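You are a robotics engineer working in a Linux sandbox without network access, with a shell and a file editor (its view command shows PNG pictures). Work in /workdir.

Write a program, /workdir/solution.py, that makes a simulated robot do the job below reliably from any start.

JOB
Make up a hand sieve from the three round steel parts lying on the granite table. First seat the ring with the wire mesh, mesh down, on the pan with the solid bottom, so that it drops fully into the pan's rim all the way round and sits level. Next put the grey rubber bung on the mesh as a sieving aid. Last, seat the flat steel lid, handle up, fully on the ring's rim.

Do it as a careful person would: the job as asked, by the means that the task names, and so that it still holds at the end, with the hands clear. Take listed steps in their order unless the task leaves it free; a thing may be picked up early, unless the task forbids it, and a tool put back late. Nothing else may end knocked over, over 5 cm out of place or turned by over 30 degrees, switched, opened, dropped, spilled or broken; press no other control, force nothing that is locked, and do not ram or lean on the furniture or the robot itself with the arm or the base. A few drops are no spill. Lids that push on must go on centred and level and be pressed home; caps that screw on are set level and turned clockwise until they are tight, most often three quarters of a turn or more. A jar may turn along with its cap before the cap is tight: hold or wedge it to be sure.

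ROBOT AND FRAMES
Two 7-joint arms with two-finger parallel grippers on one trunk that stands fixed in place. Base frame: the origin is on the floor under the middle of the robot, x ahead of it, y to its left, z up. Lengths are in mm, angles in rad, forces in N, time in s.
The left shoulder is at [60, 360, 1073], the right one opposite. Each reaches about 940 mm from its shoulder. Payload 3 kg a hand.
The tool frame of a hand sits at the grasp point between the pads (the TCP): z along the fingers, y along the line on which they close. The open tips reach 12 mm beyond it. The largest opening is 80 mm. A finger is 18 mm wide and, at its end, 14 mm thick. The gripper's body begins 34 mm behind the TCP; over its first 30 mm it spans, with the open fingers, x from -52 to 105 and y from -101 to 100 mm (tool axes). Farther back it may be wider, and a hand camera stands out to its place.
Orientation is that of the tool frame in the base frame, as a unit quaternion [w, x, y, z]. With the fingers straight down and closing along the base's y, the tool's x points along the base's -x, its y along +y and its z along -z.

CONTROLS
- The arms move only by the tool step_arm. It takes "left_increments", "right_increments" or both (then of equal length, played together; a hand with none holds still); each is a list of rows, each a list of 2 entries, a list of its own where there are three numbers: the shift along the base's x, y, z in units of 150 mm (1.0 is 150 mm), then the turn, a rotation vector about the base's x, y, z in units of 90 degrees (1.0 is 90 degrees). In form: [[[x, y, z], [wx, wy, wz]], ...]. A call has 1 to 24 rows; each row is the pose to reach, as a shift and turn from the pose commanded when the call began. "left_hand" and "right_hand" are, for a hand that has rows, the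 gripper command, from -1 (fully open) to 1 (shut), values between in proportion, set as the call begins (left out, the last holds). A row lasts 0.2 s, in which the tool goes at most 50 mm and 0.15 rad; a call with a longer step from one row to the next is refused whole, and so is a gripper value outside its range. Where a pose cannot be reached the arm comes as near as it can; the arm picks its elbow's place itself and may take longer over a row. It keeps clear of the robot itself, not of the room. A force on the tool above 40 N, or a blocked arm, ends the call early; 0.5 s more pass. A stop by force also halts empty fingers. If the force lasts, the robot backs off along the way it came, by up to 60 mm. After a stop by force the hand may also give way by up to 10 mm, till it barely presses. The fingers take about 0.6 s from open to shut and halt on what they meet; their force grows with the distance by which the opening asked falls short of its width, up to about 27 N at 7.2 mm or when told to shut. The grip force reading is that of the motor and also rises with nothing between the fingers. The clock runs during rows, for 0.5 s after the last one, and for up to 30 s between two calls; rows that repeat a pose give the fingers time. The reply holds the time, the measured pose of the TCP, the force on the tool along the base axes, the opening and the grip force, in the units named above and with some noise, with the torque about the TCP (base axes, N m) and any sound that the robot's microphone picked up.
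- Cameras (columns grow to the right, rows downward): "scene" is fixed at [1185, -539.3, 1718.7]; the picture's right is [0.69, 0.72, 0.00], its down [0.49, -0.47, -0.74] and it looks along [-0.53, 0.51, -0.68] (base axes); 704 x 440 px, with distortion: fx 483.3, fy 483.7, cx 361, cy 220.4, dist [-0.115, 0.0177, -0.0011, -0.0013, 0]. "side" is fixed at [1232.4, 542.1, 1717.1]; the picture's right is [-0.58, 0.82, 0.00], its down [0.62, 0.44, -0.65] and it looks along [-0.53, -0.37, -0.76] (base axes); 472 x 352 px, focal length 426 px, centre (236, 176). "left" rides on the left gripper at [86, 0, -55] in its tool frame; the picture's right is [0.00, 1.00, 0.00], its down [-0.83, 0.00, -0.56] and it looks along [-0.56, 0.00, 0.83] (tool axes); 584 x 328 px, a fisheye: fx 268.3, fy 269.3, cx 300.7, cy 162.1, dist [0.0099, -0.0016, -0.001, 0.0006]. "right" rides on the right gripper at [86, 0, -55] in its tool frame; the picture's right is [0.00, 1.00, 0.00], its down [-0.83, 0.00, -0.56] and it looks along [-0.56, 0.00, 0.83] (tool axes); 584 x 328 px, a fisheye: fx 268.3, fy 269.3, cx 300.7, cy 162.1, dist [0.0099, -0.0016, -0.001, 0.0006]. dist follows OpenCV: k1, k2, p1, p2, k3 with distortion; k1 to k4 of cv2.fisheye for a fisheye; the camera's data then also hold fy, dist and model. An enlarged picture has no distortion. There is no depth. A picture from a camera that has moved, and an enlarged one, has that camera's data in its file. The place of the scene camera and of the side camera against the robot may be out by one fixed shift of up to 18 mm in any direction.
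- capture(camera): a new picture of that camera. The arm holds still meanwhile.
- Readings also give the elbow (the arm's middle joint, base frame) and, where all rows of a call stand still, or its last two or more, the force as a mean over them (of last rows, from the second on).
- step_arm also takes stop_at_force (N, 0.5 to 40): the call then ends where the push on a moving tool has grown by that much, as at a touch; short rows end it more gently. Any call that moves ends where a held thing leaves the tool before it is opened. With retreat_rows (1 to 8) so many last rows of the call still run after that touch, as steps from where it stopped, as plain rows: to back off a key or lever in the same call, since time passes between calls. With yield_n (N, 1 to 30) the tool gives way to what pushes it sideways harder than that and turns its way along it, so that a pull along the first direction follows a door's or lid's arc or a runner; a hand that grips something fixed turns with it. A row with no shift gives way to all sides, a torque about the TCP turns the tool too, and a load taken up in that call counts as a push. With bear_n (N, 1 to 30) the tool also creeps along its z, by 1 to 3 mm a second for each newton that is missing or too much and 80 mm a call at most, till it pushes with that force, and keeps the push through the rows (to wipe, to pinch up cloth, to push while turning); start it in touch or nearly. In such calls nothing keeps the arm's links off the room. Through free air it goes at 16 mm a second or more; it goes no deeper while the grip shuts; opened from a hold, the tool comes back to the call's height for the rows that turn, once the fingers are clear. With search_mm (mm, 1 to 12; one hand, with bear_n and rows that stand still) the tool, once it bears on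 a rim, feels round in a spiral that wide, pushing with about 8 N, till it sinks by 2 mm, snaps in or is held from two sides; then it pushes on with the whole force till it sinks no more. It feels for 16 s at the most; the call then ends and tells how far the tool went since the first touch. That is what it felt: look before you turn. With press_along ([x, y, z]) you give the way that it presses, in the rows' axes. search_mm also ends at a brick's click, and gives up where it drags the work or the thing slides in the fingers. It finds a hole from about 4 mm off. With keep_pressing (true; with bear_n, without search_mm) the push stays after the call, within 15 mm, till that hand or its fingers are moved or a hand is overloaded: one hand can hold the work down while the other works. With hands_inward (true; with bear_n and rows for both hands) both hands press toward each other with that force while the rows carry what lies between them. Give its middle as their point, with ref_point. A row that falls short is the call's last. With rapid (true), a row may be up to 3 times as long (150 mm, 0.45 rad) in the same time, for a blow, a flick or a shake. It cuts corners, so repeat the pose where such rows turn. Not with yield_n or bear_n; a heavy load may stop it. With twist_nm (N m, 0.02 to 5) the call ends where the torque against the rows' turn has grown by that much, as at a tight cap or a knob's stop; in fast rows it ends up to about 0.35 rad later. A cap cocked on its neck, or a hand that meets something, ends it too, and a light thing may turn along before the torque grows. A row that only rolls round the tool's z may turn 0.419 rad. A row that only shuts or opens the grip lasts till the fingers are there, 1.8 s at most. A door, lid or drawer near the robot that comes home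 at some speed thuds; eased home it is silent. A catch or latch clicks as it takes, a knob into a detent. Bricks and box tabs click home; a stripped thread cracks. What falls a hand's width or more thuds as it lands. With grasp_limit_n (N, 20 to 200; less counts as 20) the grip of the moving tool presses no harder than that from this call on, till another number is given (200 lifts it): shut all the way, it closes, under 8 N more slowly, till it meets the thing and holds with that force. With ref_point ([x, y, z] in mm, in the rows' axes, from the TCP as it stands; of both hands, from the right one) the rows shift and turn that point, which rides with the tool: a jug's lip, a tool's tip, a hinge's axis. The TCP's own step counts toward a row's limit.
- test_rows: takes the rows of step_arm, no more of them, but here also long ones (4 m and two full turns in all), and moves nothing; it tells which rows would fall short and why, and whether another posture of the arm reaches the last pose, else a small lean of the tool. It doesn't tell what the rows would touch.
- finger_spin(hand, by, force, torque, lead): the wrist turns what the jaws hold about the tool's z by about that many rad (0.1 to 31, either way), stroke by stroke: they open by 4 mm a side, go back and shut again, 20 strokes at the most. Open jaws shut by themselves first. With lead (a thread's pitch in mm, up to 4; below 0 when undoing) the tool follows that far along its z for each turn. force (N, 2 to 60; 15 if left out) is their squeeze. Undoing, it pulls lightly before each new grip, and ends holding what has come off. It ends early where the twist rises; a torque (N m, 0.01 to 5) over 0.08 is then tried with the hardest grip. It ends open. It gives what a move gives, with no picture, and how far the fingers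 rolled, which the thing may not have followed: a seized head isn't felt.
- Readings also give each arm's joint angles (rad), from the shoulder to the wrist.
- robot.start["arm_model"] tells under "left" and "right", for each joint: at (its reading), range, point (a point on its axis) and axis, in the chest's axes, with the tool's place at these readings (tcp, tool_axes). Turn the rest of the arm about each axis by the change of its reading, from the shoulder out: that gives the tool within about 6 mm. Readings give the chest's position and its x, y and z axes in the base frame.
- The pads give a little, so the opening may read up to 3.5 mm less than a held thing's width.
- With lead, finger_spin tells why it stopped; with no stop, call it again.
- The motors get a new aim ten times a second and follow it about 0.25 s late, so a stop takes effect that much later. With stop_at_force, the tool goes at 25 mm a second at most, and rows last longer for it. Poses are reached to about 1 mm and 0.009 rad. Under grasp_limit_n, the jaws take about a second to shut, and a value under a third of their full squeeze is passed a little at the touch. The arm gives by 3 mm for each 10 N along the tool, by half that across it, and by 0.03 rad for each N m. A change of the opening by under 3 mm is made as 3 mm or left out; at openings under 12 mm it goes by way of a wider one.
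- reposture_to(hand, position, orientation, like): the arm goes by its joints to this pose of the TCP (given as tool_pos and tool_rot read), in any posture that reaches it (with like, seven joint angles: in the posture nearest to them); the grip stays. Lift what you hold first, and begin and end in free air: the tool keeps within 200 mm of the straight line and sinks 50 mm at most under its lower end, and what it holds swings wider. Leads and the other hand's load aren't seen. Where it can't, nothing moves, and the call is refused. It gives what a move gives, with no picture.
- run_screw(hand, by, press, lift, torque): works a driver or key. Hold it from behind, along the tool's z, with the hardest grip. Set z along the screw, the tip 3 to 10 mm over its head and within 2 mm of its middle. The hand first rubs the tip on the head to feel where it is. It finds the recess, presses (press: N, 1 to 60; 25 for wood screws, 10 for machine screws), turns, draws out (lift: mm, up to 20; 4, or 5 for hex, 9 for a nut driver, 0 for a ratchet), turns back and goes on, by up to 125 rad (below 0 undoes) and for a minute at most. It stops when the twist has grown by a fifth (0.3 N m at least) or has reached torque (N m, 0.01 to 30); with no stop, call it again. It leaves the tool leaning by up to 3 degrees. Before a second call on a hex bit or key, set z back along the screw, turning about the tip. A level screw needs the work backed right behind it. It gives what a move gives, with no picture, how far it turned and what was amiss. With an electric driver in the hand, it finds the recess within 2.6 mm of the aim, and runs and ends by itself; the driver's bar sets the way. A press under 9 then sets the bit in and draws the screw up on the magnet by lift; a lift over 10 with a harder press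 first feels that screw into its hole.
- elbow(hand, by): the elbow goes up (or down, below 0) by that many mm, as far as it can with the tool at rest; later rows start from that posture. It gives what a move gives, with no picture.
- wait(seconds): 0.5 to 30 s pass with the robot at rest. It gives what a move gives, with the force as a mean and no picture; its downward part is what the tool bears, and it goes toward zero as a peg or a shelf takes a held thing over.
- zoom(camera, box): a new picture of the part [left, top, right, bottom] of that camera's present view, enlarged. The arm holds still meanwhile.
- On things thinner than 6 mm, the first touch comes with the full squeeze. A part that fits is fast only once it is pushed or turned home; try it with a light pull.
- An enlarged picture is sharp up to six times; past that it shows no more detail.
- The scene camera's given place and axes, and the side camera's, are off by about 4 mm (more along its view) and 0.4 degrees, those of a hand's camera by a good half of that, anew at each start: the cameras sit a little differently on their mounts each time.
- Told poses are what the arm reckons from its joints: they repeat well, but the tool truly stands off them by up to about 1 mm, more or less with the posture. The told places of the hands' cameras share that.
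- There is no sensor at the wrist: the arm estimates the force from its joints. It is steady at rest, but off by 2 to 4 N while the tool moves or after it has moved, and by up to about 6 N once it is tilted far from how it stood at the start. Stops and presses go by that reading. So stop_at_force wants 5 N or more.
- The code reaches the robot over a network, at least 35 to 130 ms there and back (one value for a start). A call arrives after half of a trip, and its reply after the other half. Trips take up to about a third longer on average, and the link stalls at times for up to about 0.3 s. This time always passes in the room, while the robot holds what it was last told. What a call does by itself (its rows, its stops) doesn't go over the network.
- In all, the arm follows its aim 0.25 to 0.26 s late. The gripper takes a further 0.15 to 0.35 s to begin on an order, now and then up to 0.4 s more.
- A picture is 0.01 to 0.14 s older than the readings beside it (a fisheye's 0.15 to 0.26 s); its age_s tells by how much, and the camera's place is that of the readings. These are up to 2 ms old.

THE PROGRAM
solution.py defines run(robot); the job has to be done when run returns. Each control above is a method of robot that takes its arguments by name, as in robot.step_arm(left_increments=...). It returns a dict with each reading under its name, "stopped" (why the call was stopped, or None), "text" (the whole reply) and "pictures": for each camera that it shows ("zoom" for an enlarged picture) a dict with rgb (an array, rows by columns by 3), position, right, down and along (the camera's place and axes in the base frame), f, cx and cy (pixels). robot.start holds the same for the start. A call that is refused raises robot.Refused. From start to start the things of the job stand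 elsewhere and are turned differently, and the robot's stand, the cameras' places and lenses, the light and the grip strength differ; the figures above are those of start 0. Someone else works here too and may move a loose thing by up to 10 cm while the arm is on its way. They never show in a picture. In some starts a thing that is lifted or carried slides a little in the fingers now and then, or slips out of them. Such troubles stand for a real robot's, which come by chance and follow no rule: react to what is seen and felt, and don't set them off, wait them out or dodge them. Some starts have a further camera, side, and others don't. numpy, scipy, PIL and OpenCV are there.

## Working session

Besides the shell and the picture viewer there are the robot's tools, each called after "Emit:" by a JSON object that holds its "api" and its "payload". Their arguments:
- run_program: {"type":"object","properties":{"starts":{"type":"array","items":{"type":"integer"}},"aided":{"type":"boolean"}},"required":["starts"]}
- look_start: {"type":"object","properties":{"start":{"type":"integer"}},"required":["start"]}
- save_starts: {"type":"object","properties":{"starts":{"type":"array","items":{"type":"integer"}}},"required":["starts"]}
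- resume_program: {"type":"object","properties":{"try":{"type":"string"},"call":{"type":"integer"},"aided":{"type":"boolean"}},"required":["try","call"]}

Start 0 reads:
time_s: 0.0
left_tool_pos: [472.5, 351.7, 1217.5]
left_tool_rot: [-0.001, -0.002, 1.0, 0.0]
left_ft_force: [0.0, 0.0, 0.0]
left_moment: [0.0, 0.0, 0.0]
left_gripper_width: 80.0
left_gripper_force: 0.2
left_joint angles: [0.07, -0.461, -0.04, 2.161, -0.017, 1.442, 0.04]
left_elbow: [-6.0, 368.1, 1393.0]
right_tool_pos: [615.0, -79.0, 1154.0]
right_tool_rot: [-0.001, 0.0, 1.0, 0.0]
right_ft_force: [0.0, 0.0, 0.0]
right_moment: [0.0, 0.0, 0.0]
right_gripper_width: 80.0
right_gripper_force: 0.1
right_joint angles: [0.393, 0.194, 0.086, 1.606, -0.016, 1.344, 0.48]
right_elbow: [187.9, -299.9, 1367.0]
chest position: [0.1, 0.1, 1073.2]
chest axes: [[1.0, 0.0, 0.0], [0.0, 1.0, 0.0], [0.0, 0.0, 1.0]]
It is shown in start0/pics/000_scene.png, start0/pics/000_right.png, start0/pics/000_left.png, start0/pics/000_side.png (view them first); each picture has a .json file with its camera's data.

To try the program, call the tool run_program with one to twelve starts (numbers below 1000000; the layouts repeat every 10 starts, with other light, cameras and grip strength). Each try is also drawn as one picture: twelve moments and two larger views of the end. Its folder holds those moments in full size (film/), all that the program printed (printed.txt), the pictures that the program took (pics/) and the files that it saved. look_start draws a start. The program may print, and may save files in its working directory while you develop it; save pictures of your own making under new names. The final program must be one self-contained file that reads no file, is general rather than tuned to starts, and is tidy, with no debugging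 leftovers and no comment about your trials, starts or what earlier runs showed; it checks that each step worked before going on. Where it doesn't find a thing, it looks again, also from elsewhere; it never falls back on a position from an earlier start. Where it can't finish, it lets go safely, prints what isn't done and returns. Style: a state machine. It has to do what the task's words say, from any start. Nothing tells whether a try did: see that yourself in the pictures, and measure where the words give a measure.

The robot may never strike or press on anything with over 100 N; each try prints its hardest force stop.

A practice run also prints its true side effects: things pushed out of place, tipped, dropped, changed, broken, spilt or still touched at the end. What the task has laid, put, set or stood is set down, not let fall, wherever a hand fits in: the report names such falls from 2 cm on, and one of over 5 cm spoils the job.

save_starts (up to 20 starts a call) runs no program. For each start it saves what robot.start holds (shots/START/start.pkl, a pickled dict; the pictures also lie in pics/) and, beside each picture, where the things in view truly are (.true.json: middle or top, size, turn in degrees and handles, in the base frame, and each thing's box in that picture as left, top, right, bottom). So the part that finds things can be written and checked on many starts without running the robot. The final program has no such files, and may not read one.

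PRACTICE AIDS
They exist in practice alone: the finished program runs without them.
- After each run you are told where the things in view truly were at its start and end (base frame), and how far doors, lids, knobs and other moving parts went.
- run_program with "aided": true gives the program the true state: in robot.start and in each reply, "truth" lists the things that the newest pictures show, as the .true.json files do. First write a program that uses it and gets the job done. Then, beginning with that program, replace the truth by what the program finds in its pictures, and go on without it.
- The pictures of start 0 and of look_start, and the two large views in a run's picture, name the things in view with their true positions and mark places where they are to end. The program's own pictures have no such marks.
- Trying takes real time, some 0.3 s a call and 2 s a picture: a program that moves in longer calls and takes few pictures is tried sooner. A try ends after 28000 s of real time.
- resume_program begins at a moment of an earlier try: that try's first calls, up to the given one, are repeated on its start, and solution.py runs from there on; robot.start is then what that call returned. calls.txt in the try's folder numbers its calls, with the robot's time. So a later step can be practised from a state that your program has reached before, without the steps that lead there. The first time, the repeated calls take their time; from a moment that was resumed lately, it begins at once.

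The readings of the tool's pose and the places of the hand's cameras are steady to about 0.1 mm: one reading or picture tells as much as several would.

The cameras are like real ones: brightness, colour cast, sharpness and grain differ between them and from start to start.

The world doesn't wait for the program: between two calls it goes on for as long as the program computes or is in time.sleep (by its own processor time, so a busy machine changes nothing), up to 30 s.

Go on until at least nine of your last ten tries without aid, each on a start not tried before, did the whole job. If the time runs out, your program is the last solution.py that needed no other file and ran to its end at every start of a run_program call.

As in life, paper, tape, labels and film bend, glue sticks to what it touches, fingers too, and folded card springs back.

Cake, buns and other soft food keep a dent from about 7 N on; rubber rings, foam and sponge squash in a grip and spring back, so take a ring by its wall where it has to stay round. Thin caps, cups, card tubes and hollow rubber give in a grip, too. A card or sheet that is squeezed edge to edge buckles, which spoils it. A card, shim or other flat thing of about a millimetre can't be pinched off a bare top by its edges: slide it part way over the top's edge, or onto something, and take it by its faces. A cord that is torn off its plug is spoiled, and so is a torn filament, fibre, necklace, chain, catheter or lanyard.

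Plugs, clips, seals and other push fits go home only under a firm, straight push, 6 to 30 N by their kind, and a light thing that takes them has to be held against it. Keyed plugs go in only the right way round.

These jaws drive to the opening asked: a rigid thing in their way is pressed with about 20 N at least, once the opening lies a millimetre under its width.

```bash
cd /workdir; ls -laR . | head -50; for f in start0/pics/*.json; do echo $f; cat $f; echo; done; nproc; free -g; python3 -c "import cv2, scipy, numpy; print(cv2.__version__, scipy.__version__, numpy.__version__)"
```

```text
.:
total 16
drwxr-xr-x  4 agent agent 4096 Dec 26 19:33 .
drwxr-xr-x 22 root  root  4096 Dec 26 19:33 ..
drwxr-xr-x  2 agent agent 4096 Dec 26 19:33 pics
drwxr-xr-x  3 agent agent 4096 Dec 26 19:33 start0

./pics:
total 8
drwxr-xr-x 2 agent agent 4096 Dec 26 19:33 .
drwxr-xr-x 4 agent agent 4096 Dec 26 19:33 ..

./start0:
total 12
drwxr-xr-x 3 agent agent 4096 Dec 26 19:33 .
drwxr-xr-x 4 agent agent 4096 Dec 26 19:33 ..
drwxr-xr-x 2 agent agent 4096 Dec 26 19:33 pics

./start0/pics:
total 1316
drwxr-xr-x 2 agent agent   4096 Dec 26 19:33 .
drwxr-xr-x 3 agent agent   4096 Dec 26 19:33 ..
-rw-r--r-- 1 agent agent    269 Jan  1  1970 000_left.json
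-rw-r--r-- 1 agent agent 246381 Jan  1  1970 000_left.png
-rw-r--r-- 1 agent agent    271 Jan  1  1970 000_right.json
-rw-r--r-- 1 agent agent 300134 Jan  1  1970 000_right.png
-rw-r--r-- 1 agent agent    275 Jan  1  1970 000_scene.json
-rw-r--r-- 1 agent agent 490876 Jan  1  1970 000_scene.png
-rw-r--r-- 1 agent agent    197 Jan  1  1970 000_side.json
-rw-r--r-- 1 agent agent 276451 Jan  1  1970 000_side.png
start0/pics/000_left.json
{"position": [387.2, 351.3, 1271.9], "right": [-0.0038, 1.0, -0.0006], "down": [0.8288, 0.0035, 0.5596], "along": [0.5596, 0.0017, -0.8288], "f": 268.3, "cx": 300.7, "cy": 162.1, "fy": 269.3, "dist": [0.0099, -0.0016, -0.001, 0.0006], "model": "fisheye", "age_s": 0.17}
start0/pics/000_right.json
{"position": [528.7, -78.8, 1209.2], "right": [-0.0003, 1.0, -0.0003], "down": [0.8282, 0.0003, 0.5605], "along": [0.5605, -0.0001, -0.8282], "f": 268.3, "cx": 300.7, "cy": 162.1, "fy": 269.3, "dist": [0.0099, -0.0016, -0.001, 0.0006], "model": "fisheye", "age_s": 0.223}
start0/pics/000_scene.json
{"position": [1185.0, -539.3, 1718.7], "right": [0.6911, 0.7227, 0.0], "down": [0.4894, -0.468, -0.7359], "along": [-0.5318, 0.5086, -0.6771], "f": 483.3, "cx": 361.0, "cy": 220.4, "fy": 483.7, "dist": [-0.115, 0.0177, -0.0011, -0.0013, 0], "model": "radial", "age_s": 0.129}
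start0/pics/000_side.json
{"position": [1232.4, 542.1, 1717.1], "right": [-0.5774, 0.8165, 0.0], "down": [0.6215, 0.4395, -0.6485], "along": [-0.5295, -0.3744, -0.7612], "f": 425.8, "cx": 236.0, "cy": 176.0, "age_s": 0.118}
2
               total        used        free      shared  buff/cache   available
Mem:               3           0           3           0           0           3
Swap:              0           0           0
4.12.0 1.16.1 2.3.5
```

View /workdir/start0/pics/000_scene.png

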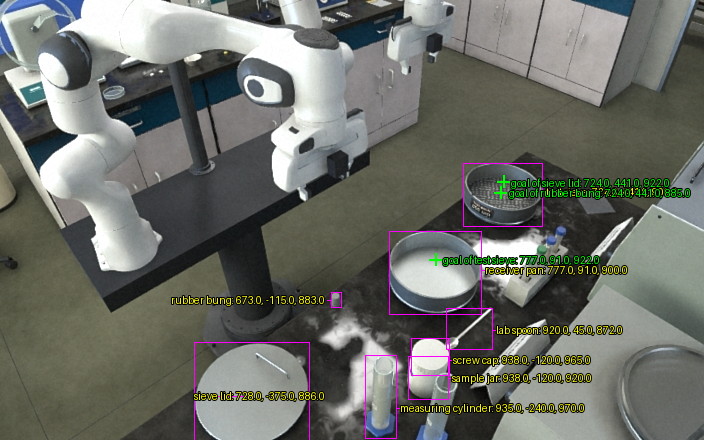

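View /workdir/start0/pics/000_right.png

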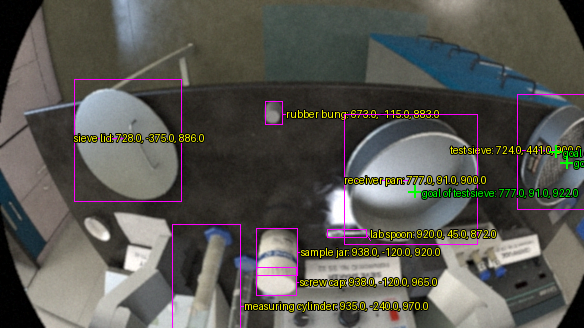

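View /workdir/start0/pics/000_left.png

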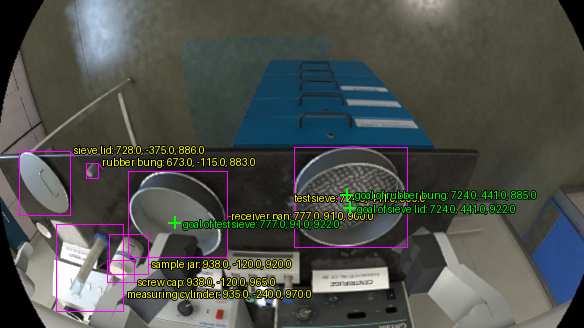

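View /workdir/start0/pics/000_side.png

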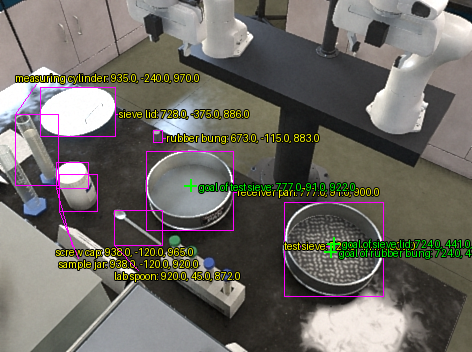

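Emit:
{"api": "save_starts", "payload": {"starts": [0,1,2,3,4,5,6,7,8,9,10,11,12,13,14,15,16,17,18,19]}}

```text
shots/0: start.pkl, pics/000_scene.true.json, pics/000_right.true.json, pics/000_left.true.json, pics/000_side.true.json
shots/1: start.pkl, pics/000_scene.true.json, pics/000_right.true.json, pics/000_left.true.json, pics/000_side.true.json
shots/2: start.pkl, pics/000_scene.true.json, pics/000_right.true.json, pics/000_left.true.json, pics/000_side.true.json
shots/3: start.pkl, pics/000_scene.true.json, pics/000_right.true.json, pics/000_left.true.json, pics/000_side.true.json
shots/4: start.pkl, pics/000_scene.true.json, pics/000_right.true.json, pics/000_left.true.json, pics/000_side.true.json
shots/5: start.pkl, pics/000_scene.true.json, pics/000_right.true.json, pics/000_left.true.json, pics/000_side.true.json
shots/6: start.pkl, pics/000_scene.true.json, pics/000_right.true.json, pics/000_left.true.json, pics/000_side.true.json
shots/7: start.pkl, pics/000_scene.true.json, pics/000_right.true.json, pics/000_left.true.json, pics/000_side.true.json
shots/8: start.pkl, pics/000_scene.true.json, pics/000_right.true.json, pics/000_left.true.json, pics/000_side.true.json
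shots/9: start.pkl, pics/000_scene.true.json, pics/000_right.true.json, pics/000_left.true.json, pics/000_side.true.json
shots/10: start.pkl, pics/000_scene.true.json, pics/000_right.true.json, pics/000_left.true.json, pics/000_side.true.json
shots/11: start.pkl, pics/000_scene.true.json, pics/000_right.true.json, pics/000_left.true.json, pics/000_side.true.json
shots/12: start.pkl, pics/000_scene.true.json, pics/000_right.true.json, pics/000_left.true.json, pics/000_side.true.json
shots/13: start.pkl, pics/000_scene.true.json, pics/000_right.true.json, pics/000_left.true.json, pics/000_side.true.json
shots/14: start.pkl, pics/000_scene.true.json, pics/000_right.true.json, pics/000_left.true.json, pics/000_side.true.json
shots/15: start.pkl, pics/000_scene.true.json, pics/000_right.true.json, pics/000_left.true.json, pics/000_side.true.json
shots/16: start.pkl, pics/000_scene.true.json, pics/000_right.true.json, pics/000_left.true.json, pics/000_side.true.json
shots/17: start.pkl, pics/000_scene.true.json, pics/000_right.true.json, pics/000_left.true.json, pics/000_side.true.json
shots/18: start.pkl, pics/000_scene.true.json, pics/000_right.true.json, pics/000_left.true.json, pics/000_side.true.json
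shots/19: start.pkl, pics/000_scene.true.json, pics/000_right.true.json, pics/000_left.true.json, pics/000_side.true.json
```

```bash
cd /workdir; ls -R shots/0; cat shots/0/pics/000_scene.true.json; python3 -c "
import pickle
d=pickle.load(open('shots/0/start.pkl','rb'))
for k,v in d.items():
    if k=='pictures':
        for c,p in v.items(): print(c,{a:(b if a!='rgb' else b.shape) for a,b in p.items()})
    else: print(k,repr(v))
"
```

```text
shots/0:
pics
start.pkl

shots/0/pics:
000_left.json
000_left.png
000_left.true.json
000_right.json
000_right.png
000_right.true.json
000_scene.json
000_scene.png
000_scene.true.json
000_side.json
000_side.png
000_side.true.json
{"time_s": 0.0, "things": [{"name": "test sieve", "centre": [724.0, 441.0, 900.0], "size": [205.0, 204.0, 60.0], "yaw": 1.0, "tilt": 0, "foot_top_z": [870.0, 930.0], "box": [463, 163, 542, 226]}, {"name": "pan sieve rim", "top": [777.0, 91.0, 922.0], "size": [194.0, 194.0], "yaw": 143.0}, {"name": "rubber bung", "centre": [673.0, -115.0, 883.0], "size": [22.0, 22.0, 26.0], "yaw": -97.0, "tilt": 0, "foot_top_z": [870.0, 896.0], "box": [331, 292, 341, 307]}, {"name": "sieve lid", "centre": [728.0, -375.0, 886.0], "size": [212.0, 212.0, 33.0], "yaw": -168.0, "tilt": 0, "foot_top_z": [870.0, 903.0], "handles": [[715.0, -316.0, 900.0]], "box": [194, 342, 309, 448]}, {"name": "850 micron sieve rim", "top": [724.0, 441.0, 922.0], "size": [194.0, 194.0], "yaw": -83.0}, {"name": "receiver pan", "centre": [777.0, 91.0, 900.0], "size": [205.0, 204.0, 60.0], "yaw": 163.0, "tilt": 0, "foot_top_z": [870.0, 930.0], "box": [389, 231, 481, 314]}, {"name": "screw cap", "centre": [938.0, -120.0, 965.0], "size": [67.0, 67.0, 17.0], "yaw": -97.0, "tilt": 0, "foot_top_z": [956.0, 973.0], "box": [411, 338, 449, 375]}, {"name":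 "sample jar", "centre": [938.0, -120.0, 920.0], "size": [68.0, 68.0, 100.0], "yaw": -97.0, "tilt": 0, "foot_top_z": [870.0, 970.0], "box": [408, 356, 448, 399]}, {"name": "measuring cylinder", "centre": [935.0, -240.0, 970.0], "size": [58.0, 58.0, 200.0], "yaw": -86.0, "tilt": 0, "foot_top_z": [870.0, 1070.0], "box": [365, 355, 396, 438]}, {"name": "lab spoon", "centre": [920.0, 45.0, 872.0], "size": [151.0, 22.0, 4.0], "yaw": -92.0, "tilt": 0, "foot_top_z": [870.0, 874.0], "box": [446, 308, 492, 349]}]}stopped None
text 'time_s: 0.0\nleft_tool_pos: [472.5, 351.7, 1217.5]\nleft_tool_rot: [-0.001, -0.002, 1.0, 0.0]\nleft_ft_force: [0.0, 0.0, 0.0]\nleft_moment: [0.0, 0.0, 0.0]\nleft_gripper_width: 80.0\nleft_gripper_force: 0.2\nleft_joint angles: [0.07, -0.461, -0.04, 2.161, -0.017, 1.442, 0.04]\nleft_elbow: [-6.0, 368.1, 1393.0]\nright_tool_pos: [615.0, -79.0, 1154.0]\nright_tool_rot: [-0.001, 0.0, 1.0, 0.0]\nright_ft_force: [0.0, 0.0, 0.0]\nright_moment: [0.0, 0.0, 0.0]\nright_gripper_width: 80.0\nright_gripper_force: 0.1\nright_joint angles: [0.393, 0.194, 0.086, 1.606, -0.016, 1.344, 0.48]\nright_elbow: [187.9, -299.9, 1367.0]\nchest position: [0.1, 0.1, 1073.2]\nchest axes: [[1.0, 0.0, 0.0], [0.0, 1.0, 0.0], [0.0, 0.0, 1.0]]'
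time_s 0.0
left_tool_pos [472.5, 351.7, 1217.5]
left_tool_rot [-0.001, -0.002, 1.0, 0.0]
left_ft_force [0.0, 0.0, 0.0]
left_moment [0.0, 0.0, 0.0]
left_gripper_width 80.0
left_gripper_force 0.2
left_joint angles [0.07, -0.461, -0.04, 2.161, -0.017, 1.442, 0.04]
left_elbow [-6.0, 368.1, 1393.0]
right_tool_pos [615.0, -79.0, 1154.0]
right_tool_rot [-0.001, 0.0, 1.0, 0.0]
right_ft_force [0.0, 0.0, 0.0]
right_moment [0.0, 0.0, 0.0]
right_gripper_width 80.0
right_gripper_force 0.1
right_joint angles [0.393, 0.194, 0.086, 1.606, -0.016, 1.344, 0.48]
right_elbow [187.9, -299.9, 1367.0]
chest position [0.1, 0.1, 1073.2]
chest axes [[1.0, 0.0, 0.0], [0.0, 1.0, 0.0], [0.0, 0.0, 1.0]]
scene {'position': array([1185. , -539.3, 1718.7]), 'right': array([0.6911, 0.7227, 0.    ]), 'down': array([ 0.4894, -0.468 , -0.7359]), 'along': array([-0.5318,  0.5086, -0.6771]), 'f': 483.3, 'cx': 361.0, 'cy': 220.4, 'fy': 483.7, 'dist': array([-0.115 ,  0.0177, -0.0011, -0.0013,  0.    ]), 'model': 'radial', 'age_s': 0.129, 'rgb': (440, 704, 3)}
right {'position': array([ 528.7,  -78.8, 1209.2]), 'right': array([-3.e-04,  1.e+00, -3.e-04]), 'down': array([8.282e-01, 3.000e-04, 5.605e-01]), 'along': array([ 5.605e-01, -1.000e-04, -8.282e-01]), 'f': 268.3, 'cx': 300.7, 'cy': 162.1, 'fy': 269.3, 'dist': array([ 0.0099, -0.0016, -0.001 ,  0.0006]), 'model': 'fisheye', 'age_s': 0.223, 'rgb': (328, 584, 3)}
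left {'position': array([ 387.2,  351.3, 1271.9]), 'right': array([-3.8e-03,  1.0e+00, -6.0e-04]), 'down': array([0.8288, 0.0035, 0.5596]), 'along': array([ 0.5596,  0.0017, -0.8288]), 'f': 268.3, 'cx': 300.7, 'cy': 162.1, 'fy': 269.3, 'dist': array([ 0.0099, -0.0016, -0.001 ,  0.0006]), 'model': 'fisheye', 'age_s': 0.17, 'rgb': (328, 584, 3)}
side {'position': array([1232.4,  542.1, 1717.1]), 'right': array([-0.5774,  0.8165,  0.    ]), 'down': array([ 0.6215,  0.4395, -0.6485]), 'along': array([-0.5295, -0.3744, -0.7612]), 'f': 425.8, 'cx': 236.0, 'cy': 176.0, 'age_s': 0.118, 'rgb': (352, 472, 3)}
arm_model {'left': {'at': [0.06946, -0.46094, -0.03962, 2.16159, -0.01693, 1.44251, 0.03962], 'range': [[-2.86234, 2.86234], [-1.72788, 1.72788], [-2.86234, 2.86234], [0.10472, 3.03687], [-2.86234, 2.86234], [-0.57596, 3.12414], [-3.64774, 2.07694]], 'point': [[60.0, 360.0, 0.0], [60.0, 360.0, 0.0], [-80.2, 369.8, 283.0], [-6.3, 367.9, 319.7], [384.9, 355.1, 351.7], [384.9, 355.1, 351.7], [472.7, 351.8, 244.5]], 'axis': [[0.0, 0.0, -1.0], [0.0695, 0.9976, 0.0], [0.4437, -0.0309, -0.8956], [0.0341, 0.9993, -0.0176], [-0.9909, 0.0361, 0.1297], [0.0363, 0.9993, -0.0008], [0.0017, 0.0007, 1.0]], 'slides': [False, False, False, False, False, False, False], 'tcp': [472.5, 351.8, 144.5], 'tool_axes': [[-1.0, -0.0033, 0.0018], [-0.0033, 1.0, -0.0007], [-0.0017, -0.0007, -1.0]]}, 'right': {'at': [0.39218, 0.19321, 0.08482, 1.60553, -0.01606, 1.3446, 0.47927], 'range': [[-2.86234, 2.86234], [-1.72788, 1.72788], [-2.86234, 2.86234], [0.10472, 3.03687], [-2.86234, 2.86234], [-0.57596, 3.12414], [-3.64774, 2.07694]], 'point': [[60.0, -360.0, 0.0], [60.0, -360.0, 0.0], [116.1, -336.8, 310.1], [187.9, -299.5, 294.3], [537.0, -119.6, 288.2], [537.0, -119.6, 288.2], [615.0, -79.1, 181.1]], 'axis':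 [[0.0, 0.0, 1.0], [-0.3823, 0.9241, 0.0], [0.1774, 0.0734, 0.9814], [-0.4577, 0.889, 0.0163], [0.8645, 0.4493, -0.2252], [-0.461, 0.8874, 0.0007], [-0.0012, 0.0002, -1.0]], 'slides': [False, False, False, False, False, False, False], 'tcp': [614.9, -79.0, 81.1], 'tool_axes': [[-1.0, 0.0002, 0.0012], [0.0002, 1.0, 0.0002], [-0.0012, 0.0002, -1.0]]}}
```

```bash
cd /workdir; python3 -c "
import pickle,json,glob
for s in range(20):
    d=pickle.load(open(f'shots/{s}/start.pkl','rb'))
    th={}
    for f in glob.glob(f'shots/{s}/pics/*.true.json'):
        for t in json.load(open(f))['things']: th[t['name']]=t
    print(s,list(d['pictures']),d['left_tool_pos'],d['right_tool_pos'],d['chest position'], d['left_tool_rot'],d['right_tool_rot'])
    for n,t in sorted(th.items()):
        print('    ',n,t.get('centre',t.get('top')),t['size'],t['yaw'],t.get('foot_top_z'),t.get('handles',''))
" | head -240
```

```text
0 ['scene', 'right', 'left', 'side'] [472.5, 351.7, 1217.5] [615.0, -79.0, 1154.0] [0.1, 0.1, 1073.2] [-0.001, -0.002, 1.0, 0.0] [-0.001, 0.0, 1.0, 0.0]
     850 micron sieve rim [724.0, 441.0, 922.0] [194.0, 194.0] -83.0 None 
     lab spoon [920.0, 45.0, 872.0] [151.0, 22.0, 4.0] -92.0 [870.0, 874.0] 
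     measuring cylinder [935.0, -240.0, 970.0] [58.0, 58.0, 200.0] -86.0 [870.0, 1070.0] 
     pan sieve rim [777.0, 91.0, 922.0] [194.0, 194.0] 143.0 None 
     receiver pan [777.0, 91.0, 900.0] [205.0, 204.0, 60.0] 163.0 [870.0, 930.0] 
     rubber bung [673.0, -115.0, 883.0] [22.0, 22.0, 26.0] -97.0 [870.0, 896.0] 
     sample jar [938.0, -120.0, 920.0] [68.0, 68.0, 100.0] -97.0 [870.0, 970.0] 
     screw cap [938.0, -120.0, 965.0] [67.0, 67.0, 17.0] -97.0 [956.0, 973.0] 
     sieve lid [728.0, -375.0, 886.0] [212.0, 212.0, 33.0] -168.0 [870.0, 903.0] [[715.0, -316.0, 900.0]]
     test sieve [724.0, 441.0, 900.0] [205.0, 204.0, 60.0] 1.0 [870.0, 930.0] 
1 ['scene', 'right', 'left', 'side'] [514.4, 251.4, 1142.7] [581.3, -137.4, 1172.7] [-0.1, 0.1, 1073.2] [-0.001, -0.003, 1.0, 0.0] [0.0, 0.001, 1.0, 0.0]
     850 micron sieve rim [750.0, 388.0, 922.0] [194.0, 194.0] -32.0 None 
     measuring cylinder [935.0, -240.0, 970.0] [58.0, 58.0, 200.0] -86.0 [870.0, 1070.0] 
     pan sieve rim [754.0, 18.0, 922.0] [194.0, 194.0] 84.0 None 
     receiver pan [754.0, 18.0, 900.0] [205.0, 204.0, 60.0] 104.0 [870.0, 930.0] 
     rubber bung [784.0, -171.0, 883.0] [22.0, 22.0, 26.0] -138.0 [870.0, 896.0] 
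     sample jar [938.0, -120.0, 920.0] [68.0, 68.0, 100.0] -97.0 [870.0, 970.0] 
     screw cap [938.0, -120.0, 965.0] [67.0, 67.0, 17.0] -97.0 [956.0, 973.0] 
     sieve lid [770.0, -320.0, 886.0] [212.0, 212.0, 33.0] 180.0 [870.0, 903.0] [[770.0, -260.0, 900.0]]
     test sieve [750.0, 388.0, 900.0] [205.0, 204.0, 60.0] 52.0 [870.0, 930.0] 
2 ['scene', 'right', 'left', 'side'] [545.2, 246.6, 1208.0] [519.4, -120.7, 1177.7] [0.0, -0.1, 1073.0] [0.0, 0.0, 1.0, 0.0] [0.0, 0.0, 1.0, 0.0]
     850 micron sieve rim [693.0, 327.0, 922.0] [194.0, 194.0] -154.0 None 
     centrifuge tube [895.0, 189.0, 934.0] [21.0, 20.0, 118.0] -92.0 [875.0, 993.0] 
     pan sieve rim [693.0, 8.0, 922.0] [194.0, 194.0] 164.0 None 
     receiver pan [693.0, 8.0, 900.0] [205.0, 204.0, 60.0] -176.0 [870.0, 930.0] 
     rubber bung [701.0, -255.0, 883.0] [22.0, 22.0, 26.0] -178.0 [870.0, 896.0] 
     screw cap [888.0, -170.0, 965.0] [67.0, 67.0, 17.0] -97.0 [956.0, 973.0] 
     sieve lid [715.0, -404.0, 886.0] [212.0, 212.0, 33.0] -95.0 [870.0, 903.0] [[655.0, -399.0, 900.0]]
     test sieve [693.0, 327.0, 900.0] [205.0, 204.0, 60.0] -70.0 [870.0, 930.0] 
3 ['scene', 'right', 'left', 'side'] [592.3, 330.8, 1185.9] [545.8, -149.9, 1180.0] [-0.1, -0.1, 1073.1] [0.0, 0.0, 1.0, 0.0] [0.0, 0.0, 1.0, 0.0]
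     850 micron sieve rim [744.0, 403.0, 922.0] [194.0, 194.0] -59.0 None 
     centrifuge tube [945.0, 197.0, 934.0] [21.0, 20.0, 118.0] -87.0 [875.0, 993.0] 
     pan sieve rim [767.0, 52.0, 922.0] [194.0, 194.0] -19.0 None 
     receiver pan [767.0, 52.0, 900.0] [205.0, 204.0, 60.0] 1.0 [870.0, 930.0] 
     rubber bung [720.0, -173.0, 883.0] [22.0, 22.0, 26.0] -26.0 [870.0, 896.0] 
     screw cap [938.0, -120.0, 965.0] [67.0, 67.0, 17.0] -97.0 [956.0, 973.0] 
     sieve lid [722.0, -416.0, 886.0] [212.0, 212.0, 33.0] 92.0 [870.0, 903.0] [[782.0, -414.0, 900.0]]
     test sieve [744.0, 403.0, 900.0] [205.0, 204.0, 60.0] 25.0 [870.0, 930.0] 
4 ['scene', 'right', 'left', 'side'] [504.0, 234.1, 1240.7] [528.2, -196.2, 1180.1] [0.1, 0.1, 1073.0] [0.0, 0.001, 1.0, 0.0] [0.0, 0.0, 1.0, 0.0]
     850 micron sieve rim [698.0, 330.0, 922.0] [194.0, 194.0] -116.0 None 
     measuring cylinder [885.0, -290.0, 970.0] [58.0, 58.0, 200.0] -86.0 [870.0, 1070.0] 
     pan sieve rim [695.0, -45.0, 922.0] [194.0, 194.0] -5.0 None 
     receiver pan [695.0, -45.0, 900.0] [205.0, 204.0, 60.0] 15.0 [870.0, 930.0] 
     rubber bung [633.0, -217.0, 883.0] [22.0, 22.0, 26.0] 49.0 [870.0, 896.0] 
     sample jar [888.0, -170.0, 920.0] [68.0, 68.0, 100.0] -97.0 [870.0, 970.0] 
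     screw cap [888.0, -170.0, 965.0] [67.0, 67.0, 17.0] -97.0 [956.0, 973.0] 
     sieve lid [720.0, -370.0, 886.0] [212.0, 212.0, 33.0] 180.0 [870.0, 903.0] [[720.0, -310.0, 900.0]]
     test sieve [698.0, 330.0, 900.0] [205.0, 204.0, 60.0] -32.0 [870.0, 930.0] 
5 ['scene', 'right', 'left', 'side'] [439.0, 296.9, 1211.0] [663.5, -114.9, 1170.9] [0.0, -0.0, 1072.9] [0.0, 0.001, 1.0, -0.001] [0.0, 0.001, 1.0, 0.0]
     850 micron sieve rim [648.0, 383.0, 922.0] [194.0, 194.0] -113.0 None 
     centrifuge tube [845.0, 197.0, 934.0] [21.0, 20.0, 118.0] -87.0 [875.0, 993.0] 
     lab spoon [820.0, 44.0, 872.0] [151.0, 22.0, 4.0] -92.0 [870.0, 874.0] 
     measuring cylinder [920.0, -195.0, 970.0] [58.0, 58.0, 200.0] -95.0 [870.0, 1070.0] 
     pan sieve rim [664.0, 86.0, 922.0] [194.0, 194.0] -97.0 None 
     receiver pan [664.0, 86.0, 900.0] [205.0, 204.0, 60.0] -77.0 [870.0, 930.0] 
     rubber bung [726.0, -114.0, 883.0] [22.0, 22.0, 26.0] -47.0 [870.0, 896.0] 
     sample jar [838.0, -120.0, 920.0] [68.0, 68.0, 100.0] -97.0 [870.0, 970.0] 
     screw cap [838.0, -120.0, 965.0] [67.0, 67.0, 17.0] -97.0 [956.0, 973.0] 
     sieve lid [647.0, -343.0, 886.0] [212.0, 212.0, 33.0] -1.0 [870.0, 903.0] [[646.0, -403.0, 900.0]]Traceback (most recent call last):
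  File "<string>", line 10, in <module>
    print('    ',n,t.get('centre',t.get('top')),t['size'],t['yaw'],t.get('foot_top_z'),t.get('handles',''))
                                                ~^^^^^^^^
KeyError: 'size'
```

```bash
cd /workdir; mkdir -p v; python3 -c "
import pickle,numpy as np,cv2
for name,cam in [('scene','scene'),('right','right'),('left','left'),('side','side')]:
    ims=[]
    for s in range(12):
        d=pickle.load(open(f'shots/{s}/start.pkl','rb'))
        ims.append(d['pictures'][cam]['rgb'][:,:,::-1].copy())
    H=max(i.shape[0] for i in ims);W=max(i.shape[1] for i in ims)
    print(cam,[i.shape for i in ims])
    ims=[cv2.copyMakeBorder(i,0,H-i.shape[0],0,W-i.shape[1],0) for i in ims]
    cv2.imwrite(f'v/{name}.png',np.vstack([np.hstack(ims[r*3:r*3+3]) for r in range(4)]))
"
```

```text
scene [(440, 704, 3), (440, 704, 3), (440, 704, 3), (440, 704, 3), (440, 704, 3), (440, 704, 3), (440, 704, 3), (440, 704, 3), (440, 704, 3), (440, 704, 3), (440, 704, 3), (440, 704, 3)]
right [(328, 584, 3), (328, 584, 3), (328, 584, 3), (328, 584, 3), (328, 584, 3), (328, 584, 3), (328, 584, 3), (328, 584, 3), (328, 584, 3), (328, 584, 3), (328, 584, 3), (328, 584, 3)]
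left [(328, 584, 3), (328, 584, 3), (328, 584, 3), (328, 584, 3), (328, 584, 3), (328, 584, 3), (328, 584, 3), (328, 584, 3), (328, 584, 3), (328, 584, 3), (328, 584, 3), (328, 584, 3)]
side [(352, 472, 3), (352, 472, 3), (352, 472, 3), (352, 472, 3), (352, 472, 3), (352, 472, 3), (352, 472, 3), (352, 472, 3), (352, 472, 3), (352, 472, 3), (352, 472, 3), (352, 472, 3)]
```

```bash
cd /workdir; python3 -c "
import pickle,json,glob
allo={}
for s in range(20):
    d=pickle.load(open(f'shots/{s}/start.pkl','rb'))
    th={}
    for f in glob.glob(f'shots/{s}/pics/*.true.json'):
        for t in json.load(open(f))['things']: th[t['name']]=t
    g=lambda n: [int(v) for v in th[n]['centre'][:2]]+[int(th[n]['yaw'])] if n in th else None
    print(s,len(d['pictures']),'ring',g('test sieve'),'pan',g('receiver pan'),'bung',g('rubber bung'),'lid',g('sieve lid'),'jar',g('screw cap'),'cyl',g('measuring cylinder'),'tube',g('centrifuge tube'), d['pictures']['scene']['position'])
    for n,t in th.items(): allo.setdefault(n,set()).add(str(t.get('size'))+str(t.get('foot_top_z')))
    if s==5: print([t for t in th.values() if 'size' not in t])
for n,v in allo.items(): print(n,v)
"
```

```text
0 4 ring [724, 441, 1] pan [777, 91, 163] bung [673, -115, -97] lid [728, -375, -168] jar [938, -120, -97] cyl [935, -240, -86] tube None [1185.  -539.3 1718.7]
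1 4 ring [750, 388, 52] pan [754, 18, 104] bung [784, -171, -138] lid [770, -320, 180] jar [938, -120, -97] cyl [935, -240, -86] tube None [1167.8  531.5 1768.9]
2 4 ring [693, 327, -70] pan [693, 8, -176] bung [701, -255, -178] lid [715, -404, -95] jar [888, -170, -97] cyl None tube [895, 189, -92] [ 931.6 -736.5 1672.8]
3 4 ring [744, 403, 25] pan [767, 52, 1] bung [720, -173, -26] lid [722, -416, 92] jar [938, -120, -97] cyl None tube [945, 197, -87] [1016.4 -804.  1586.4]
4 4 ring [698, 330, -32] pan [695, -45, 15] bung [633, -217, 49] lid [720, -370, 180] jar [888, -170, -97] cyl [885, -290, -86] tube None [1332.5  145.6 1711.2]
5 4 ring [648, 383, -29] pan [664, 86, -77] bung [726, -114, -47] lid [647, -343, -1] jar [838, -120, -97] cyl [920, -195, -95] tube [845, 197, -87] [1148.3  652.9 1580. ]
[{'name': 'sieve shaker amplitude knob', 'centre': [989.0, -78.0, 972.0], 'handles': [[987.0, -78.0, 972.0]], 'moves': 'turns', 'axis': [1.0, 0.0, 0.0], 'pivot': [1000.0, -78.0, 972.0], 'now': 0.0, 'shut_open': [0.0, 180.0]}, {'name': 'sieve shaker timer knob', 'centre': [989.0, 25.0, 970.0], 'handles': [[987.0, 25.0, 970.0]], 'moves': 'turns', 'axis': [1.0, 0.0, 0.0], 'pivot': [1000.0, 25.0, 970.0], 'now': 0.0, 'shut_open': [0.0, 240.0], 'box': [187, 289, 208, 311]}]
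6 4 ring [740, 274, 90] pan [758, 41, -180] bung [847, -120, -18] lid [739, -317, -24] jar [938, -120, -97] cyl None tube [945, 197, -87] [ 875.9 -688.7 1670.1]
7 4 ring [675, 390, -79] pan [720, 70, 180] bung [649, -66, -119] lid [694, -255, 175] jar [888, -70, -97] cyl None tube None [1087.3 -464.2 1671.5]
8 4 ring [701, 257, 97] pan [720, 20, 180] bung [694, -165, -79] lid [720, -320, 180] jar [888, -120, -97] cyl [885, -240, -86] tube None [1098.   418.4 1697.1]
9 4 ring [755, 230, 94] pan [743, -9, -7] bung [730, -292, -147] lid [724, -442, -178] jar None cyl None tube None [1376.6 -106.9 1698.9]
10 4 ring [724, 441, 1] pan None bung [673, -115, -97] lid [728, -375, -168] jar None cyl None tube None [1300.8  636.8 1548.5]
11 4 ring [750, 388, 52] pan [754, 18, 104] bung [784, -171, -138] lid [770, -320, -180] jar None cyl None tube None [1234.1  578.5 1680.4]
12 4 ring [693, 327, -70] pan [693, 8, -176] bung [701, -255, -178] lid [715, -404, -95] jar None cyl None tube None [1205.6 -544.5 1670.9]
13 4 ring [744, 403, 25] pan [767, 52, 1] bung [720, -173, -26] lid [722, -416, 92] jar None cyl None tube None [1365.4  441.8 1684.7]
14 4 ring [698, 330, -32] pan [695, -45, 15] bung [633, -217, 49] lid [720, -370, -180] jar [888, -170, -97] cyl None tube None [1208.3  438.8 1704.5]
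15 4 ring [648, 383, -29] pan [664, 86, -77] bung [726, -114, -47] lid [647, -343, -1] jar [838, -120, -97] cyl [835, -240, -86] tube [845, 239, -92] [ 845.4 -597.5 1766. ]
16 4 ring [740, 274, 90] pan [758, 41, -180] bung [847, -120, -18] lid [739, -317, -24] jar None cyl None tube None [1384.9 -310.6 1576.4]
17 4 ring [675, 390, -79] pan [720, 70, -180] bung [649, -66, -119] lid [694, -255, 175] jar [888, -70, -97] cyl None tube None [1092.3  665.5 2100. ]
18 4 ring [701, 257, 97] pan [720, 20, -180] bung [694, -165, -79] lid [720, -320, -180] jar [888, -120, -97] cyl [885, -240, -86] tube [895, 197, -87] [1155.  -295.6 1751.1]
19 4 ring [755, 230, 94] pan [743, -9, -7] bung [730, -292, -147] lid [724, -442, -178] jar [938, -120, -97] cyl [935, -240, -86] tube None [ 996.2  615.8 1583.2]
test sieve {'[205.0, 204.0, 60.0][870.0, 930.0]'}
pan sieve rim {'[194.0, 194.0]None'}
rubber bung {'[22.0, 22.0, 26.0][870.0, 896.0]'}
sieve lid {'[212.0, 212.0, 33.0][870.0, 903.0]'}
850 micron sieve rim {'[194.0, 194.0]None'}
receiver pan {'[205.0, 204.0, 60.0][870.0, 930.0]'}
screw cap {'[67.0, 67.0, 17.0][956.0, 973.0]'}
sample jar {'[68.0, 68.0, 100.0][870.0, 970.0]'}
measuring cylinder {'[58.0, 58.0, 200.0][870.0, 1070.0]'}
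lab spoon {'[151.0, 22.0, 4.0][870.0, 874.0]'}
centrifuge tube {'[21.0, 20.0, 118.0][875.0, 993.0]'}
sieve shaker amplitude knob {'NoneNone'}
sieve shaker timer knob {'NoneNone'}
tent sign {'[205.0, 57.0, 52.0][870.0, 922.0]'}
```

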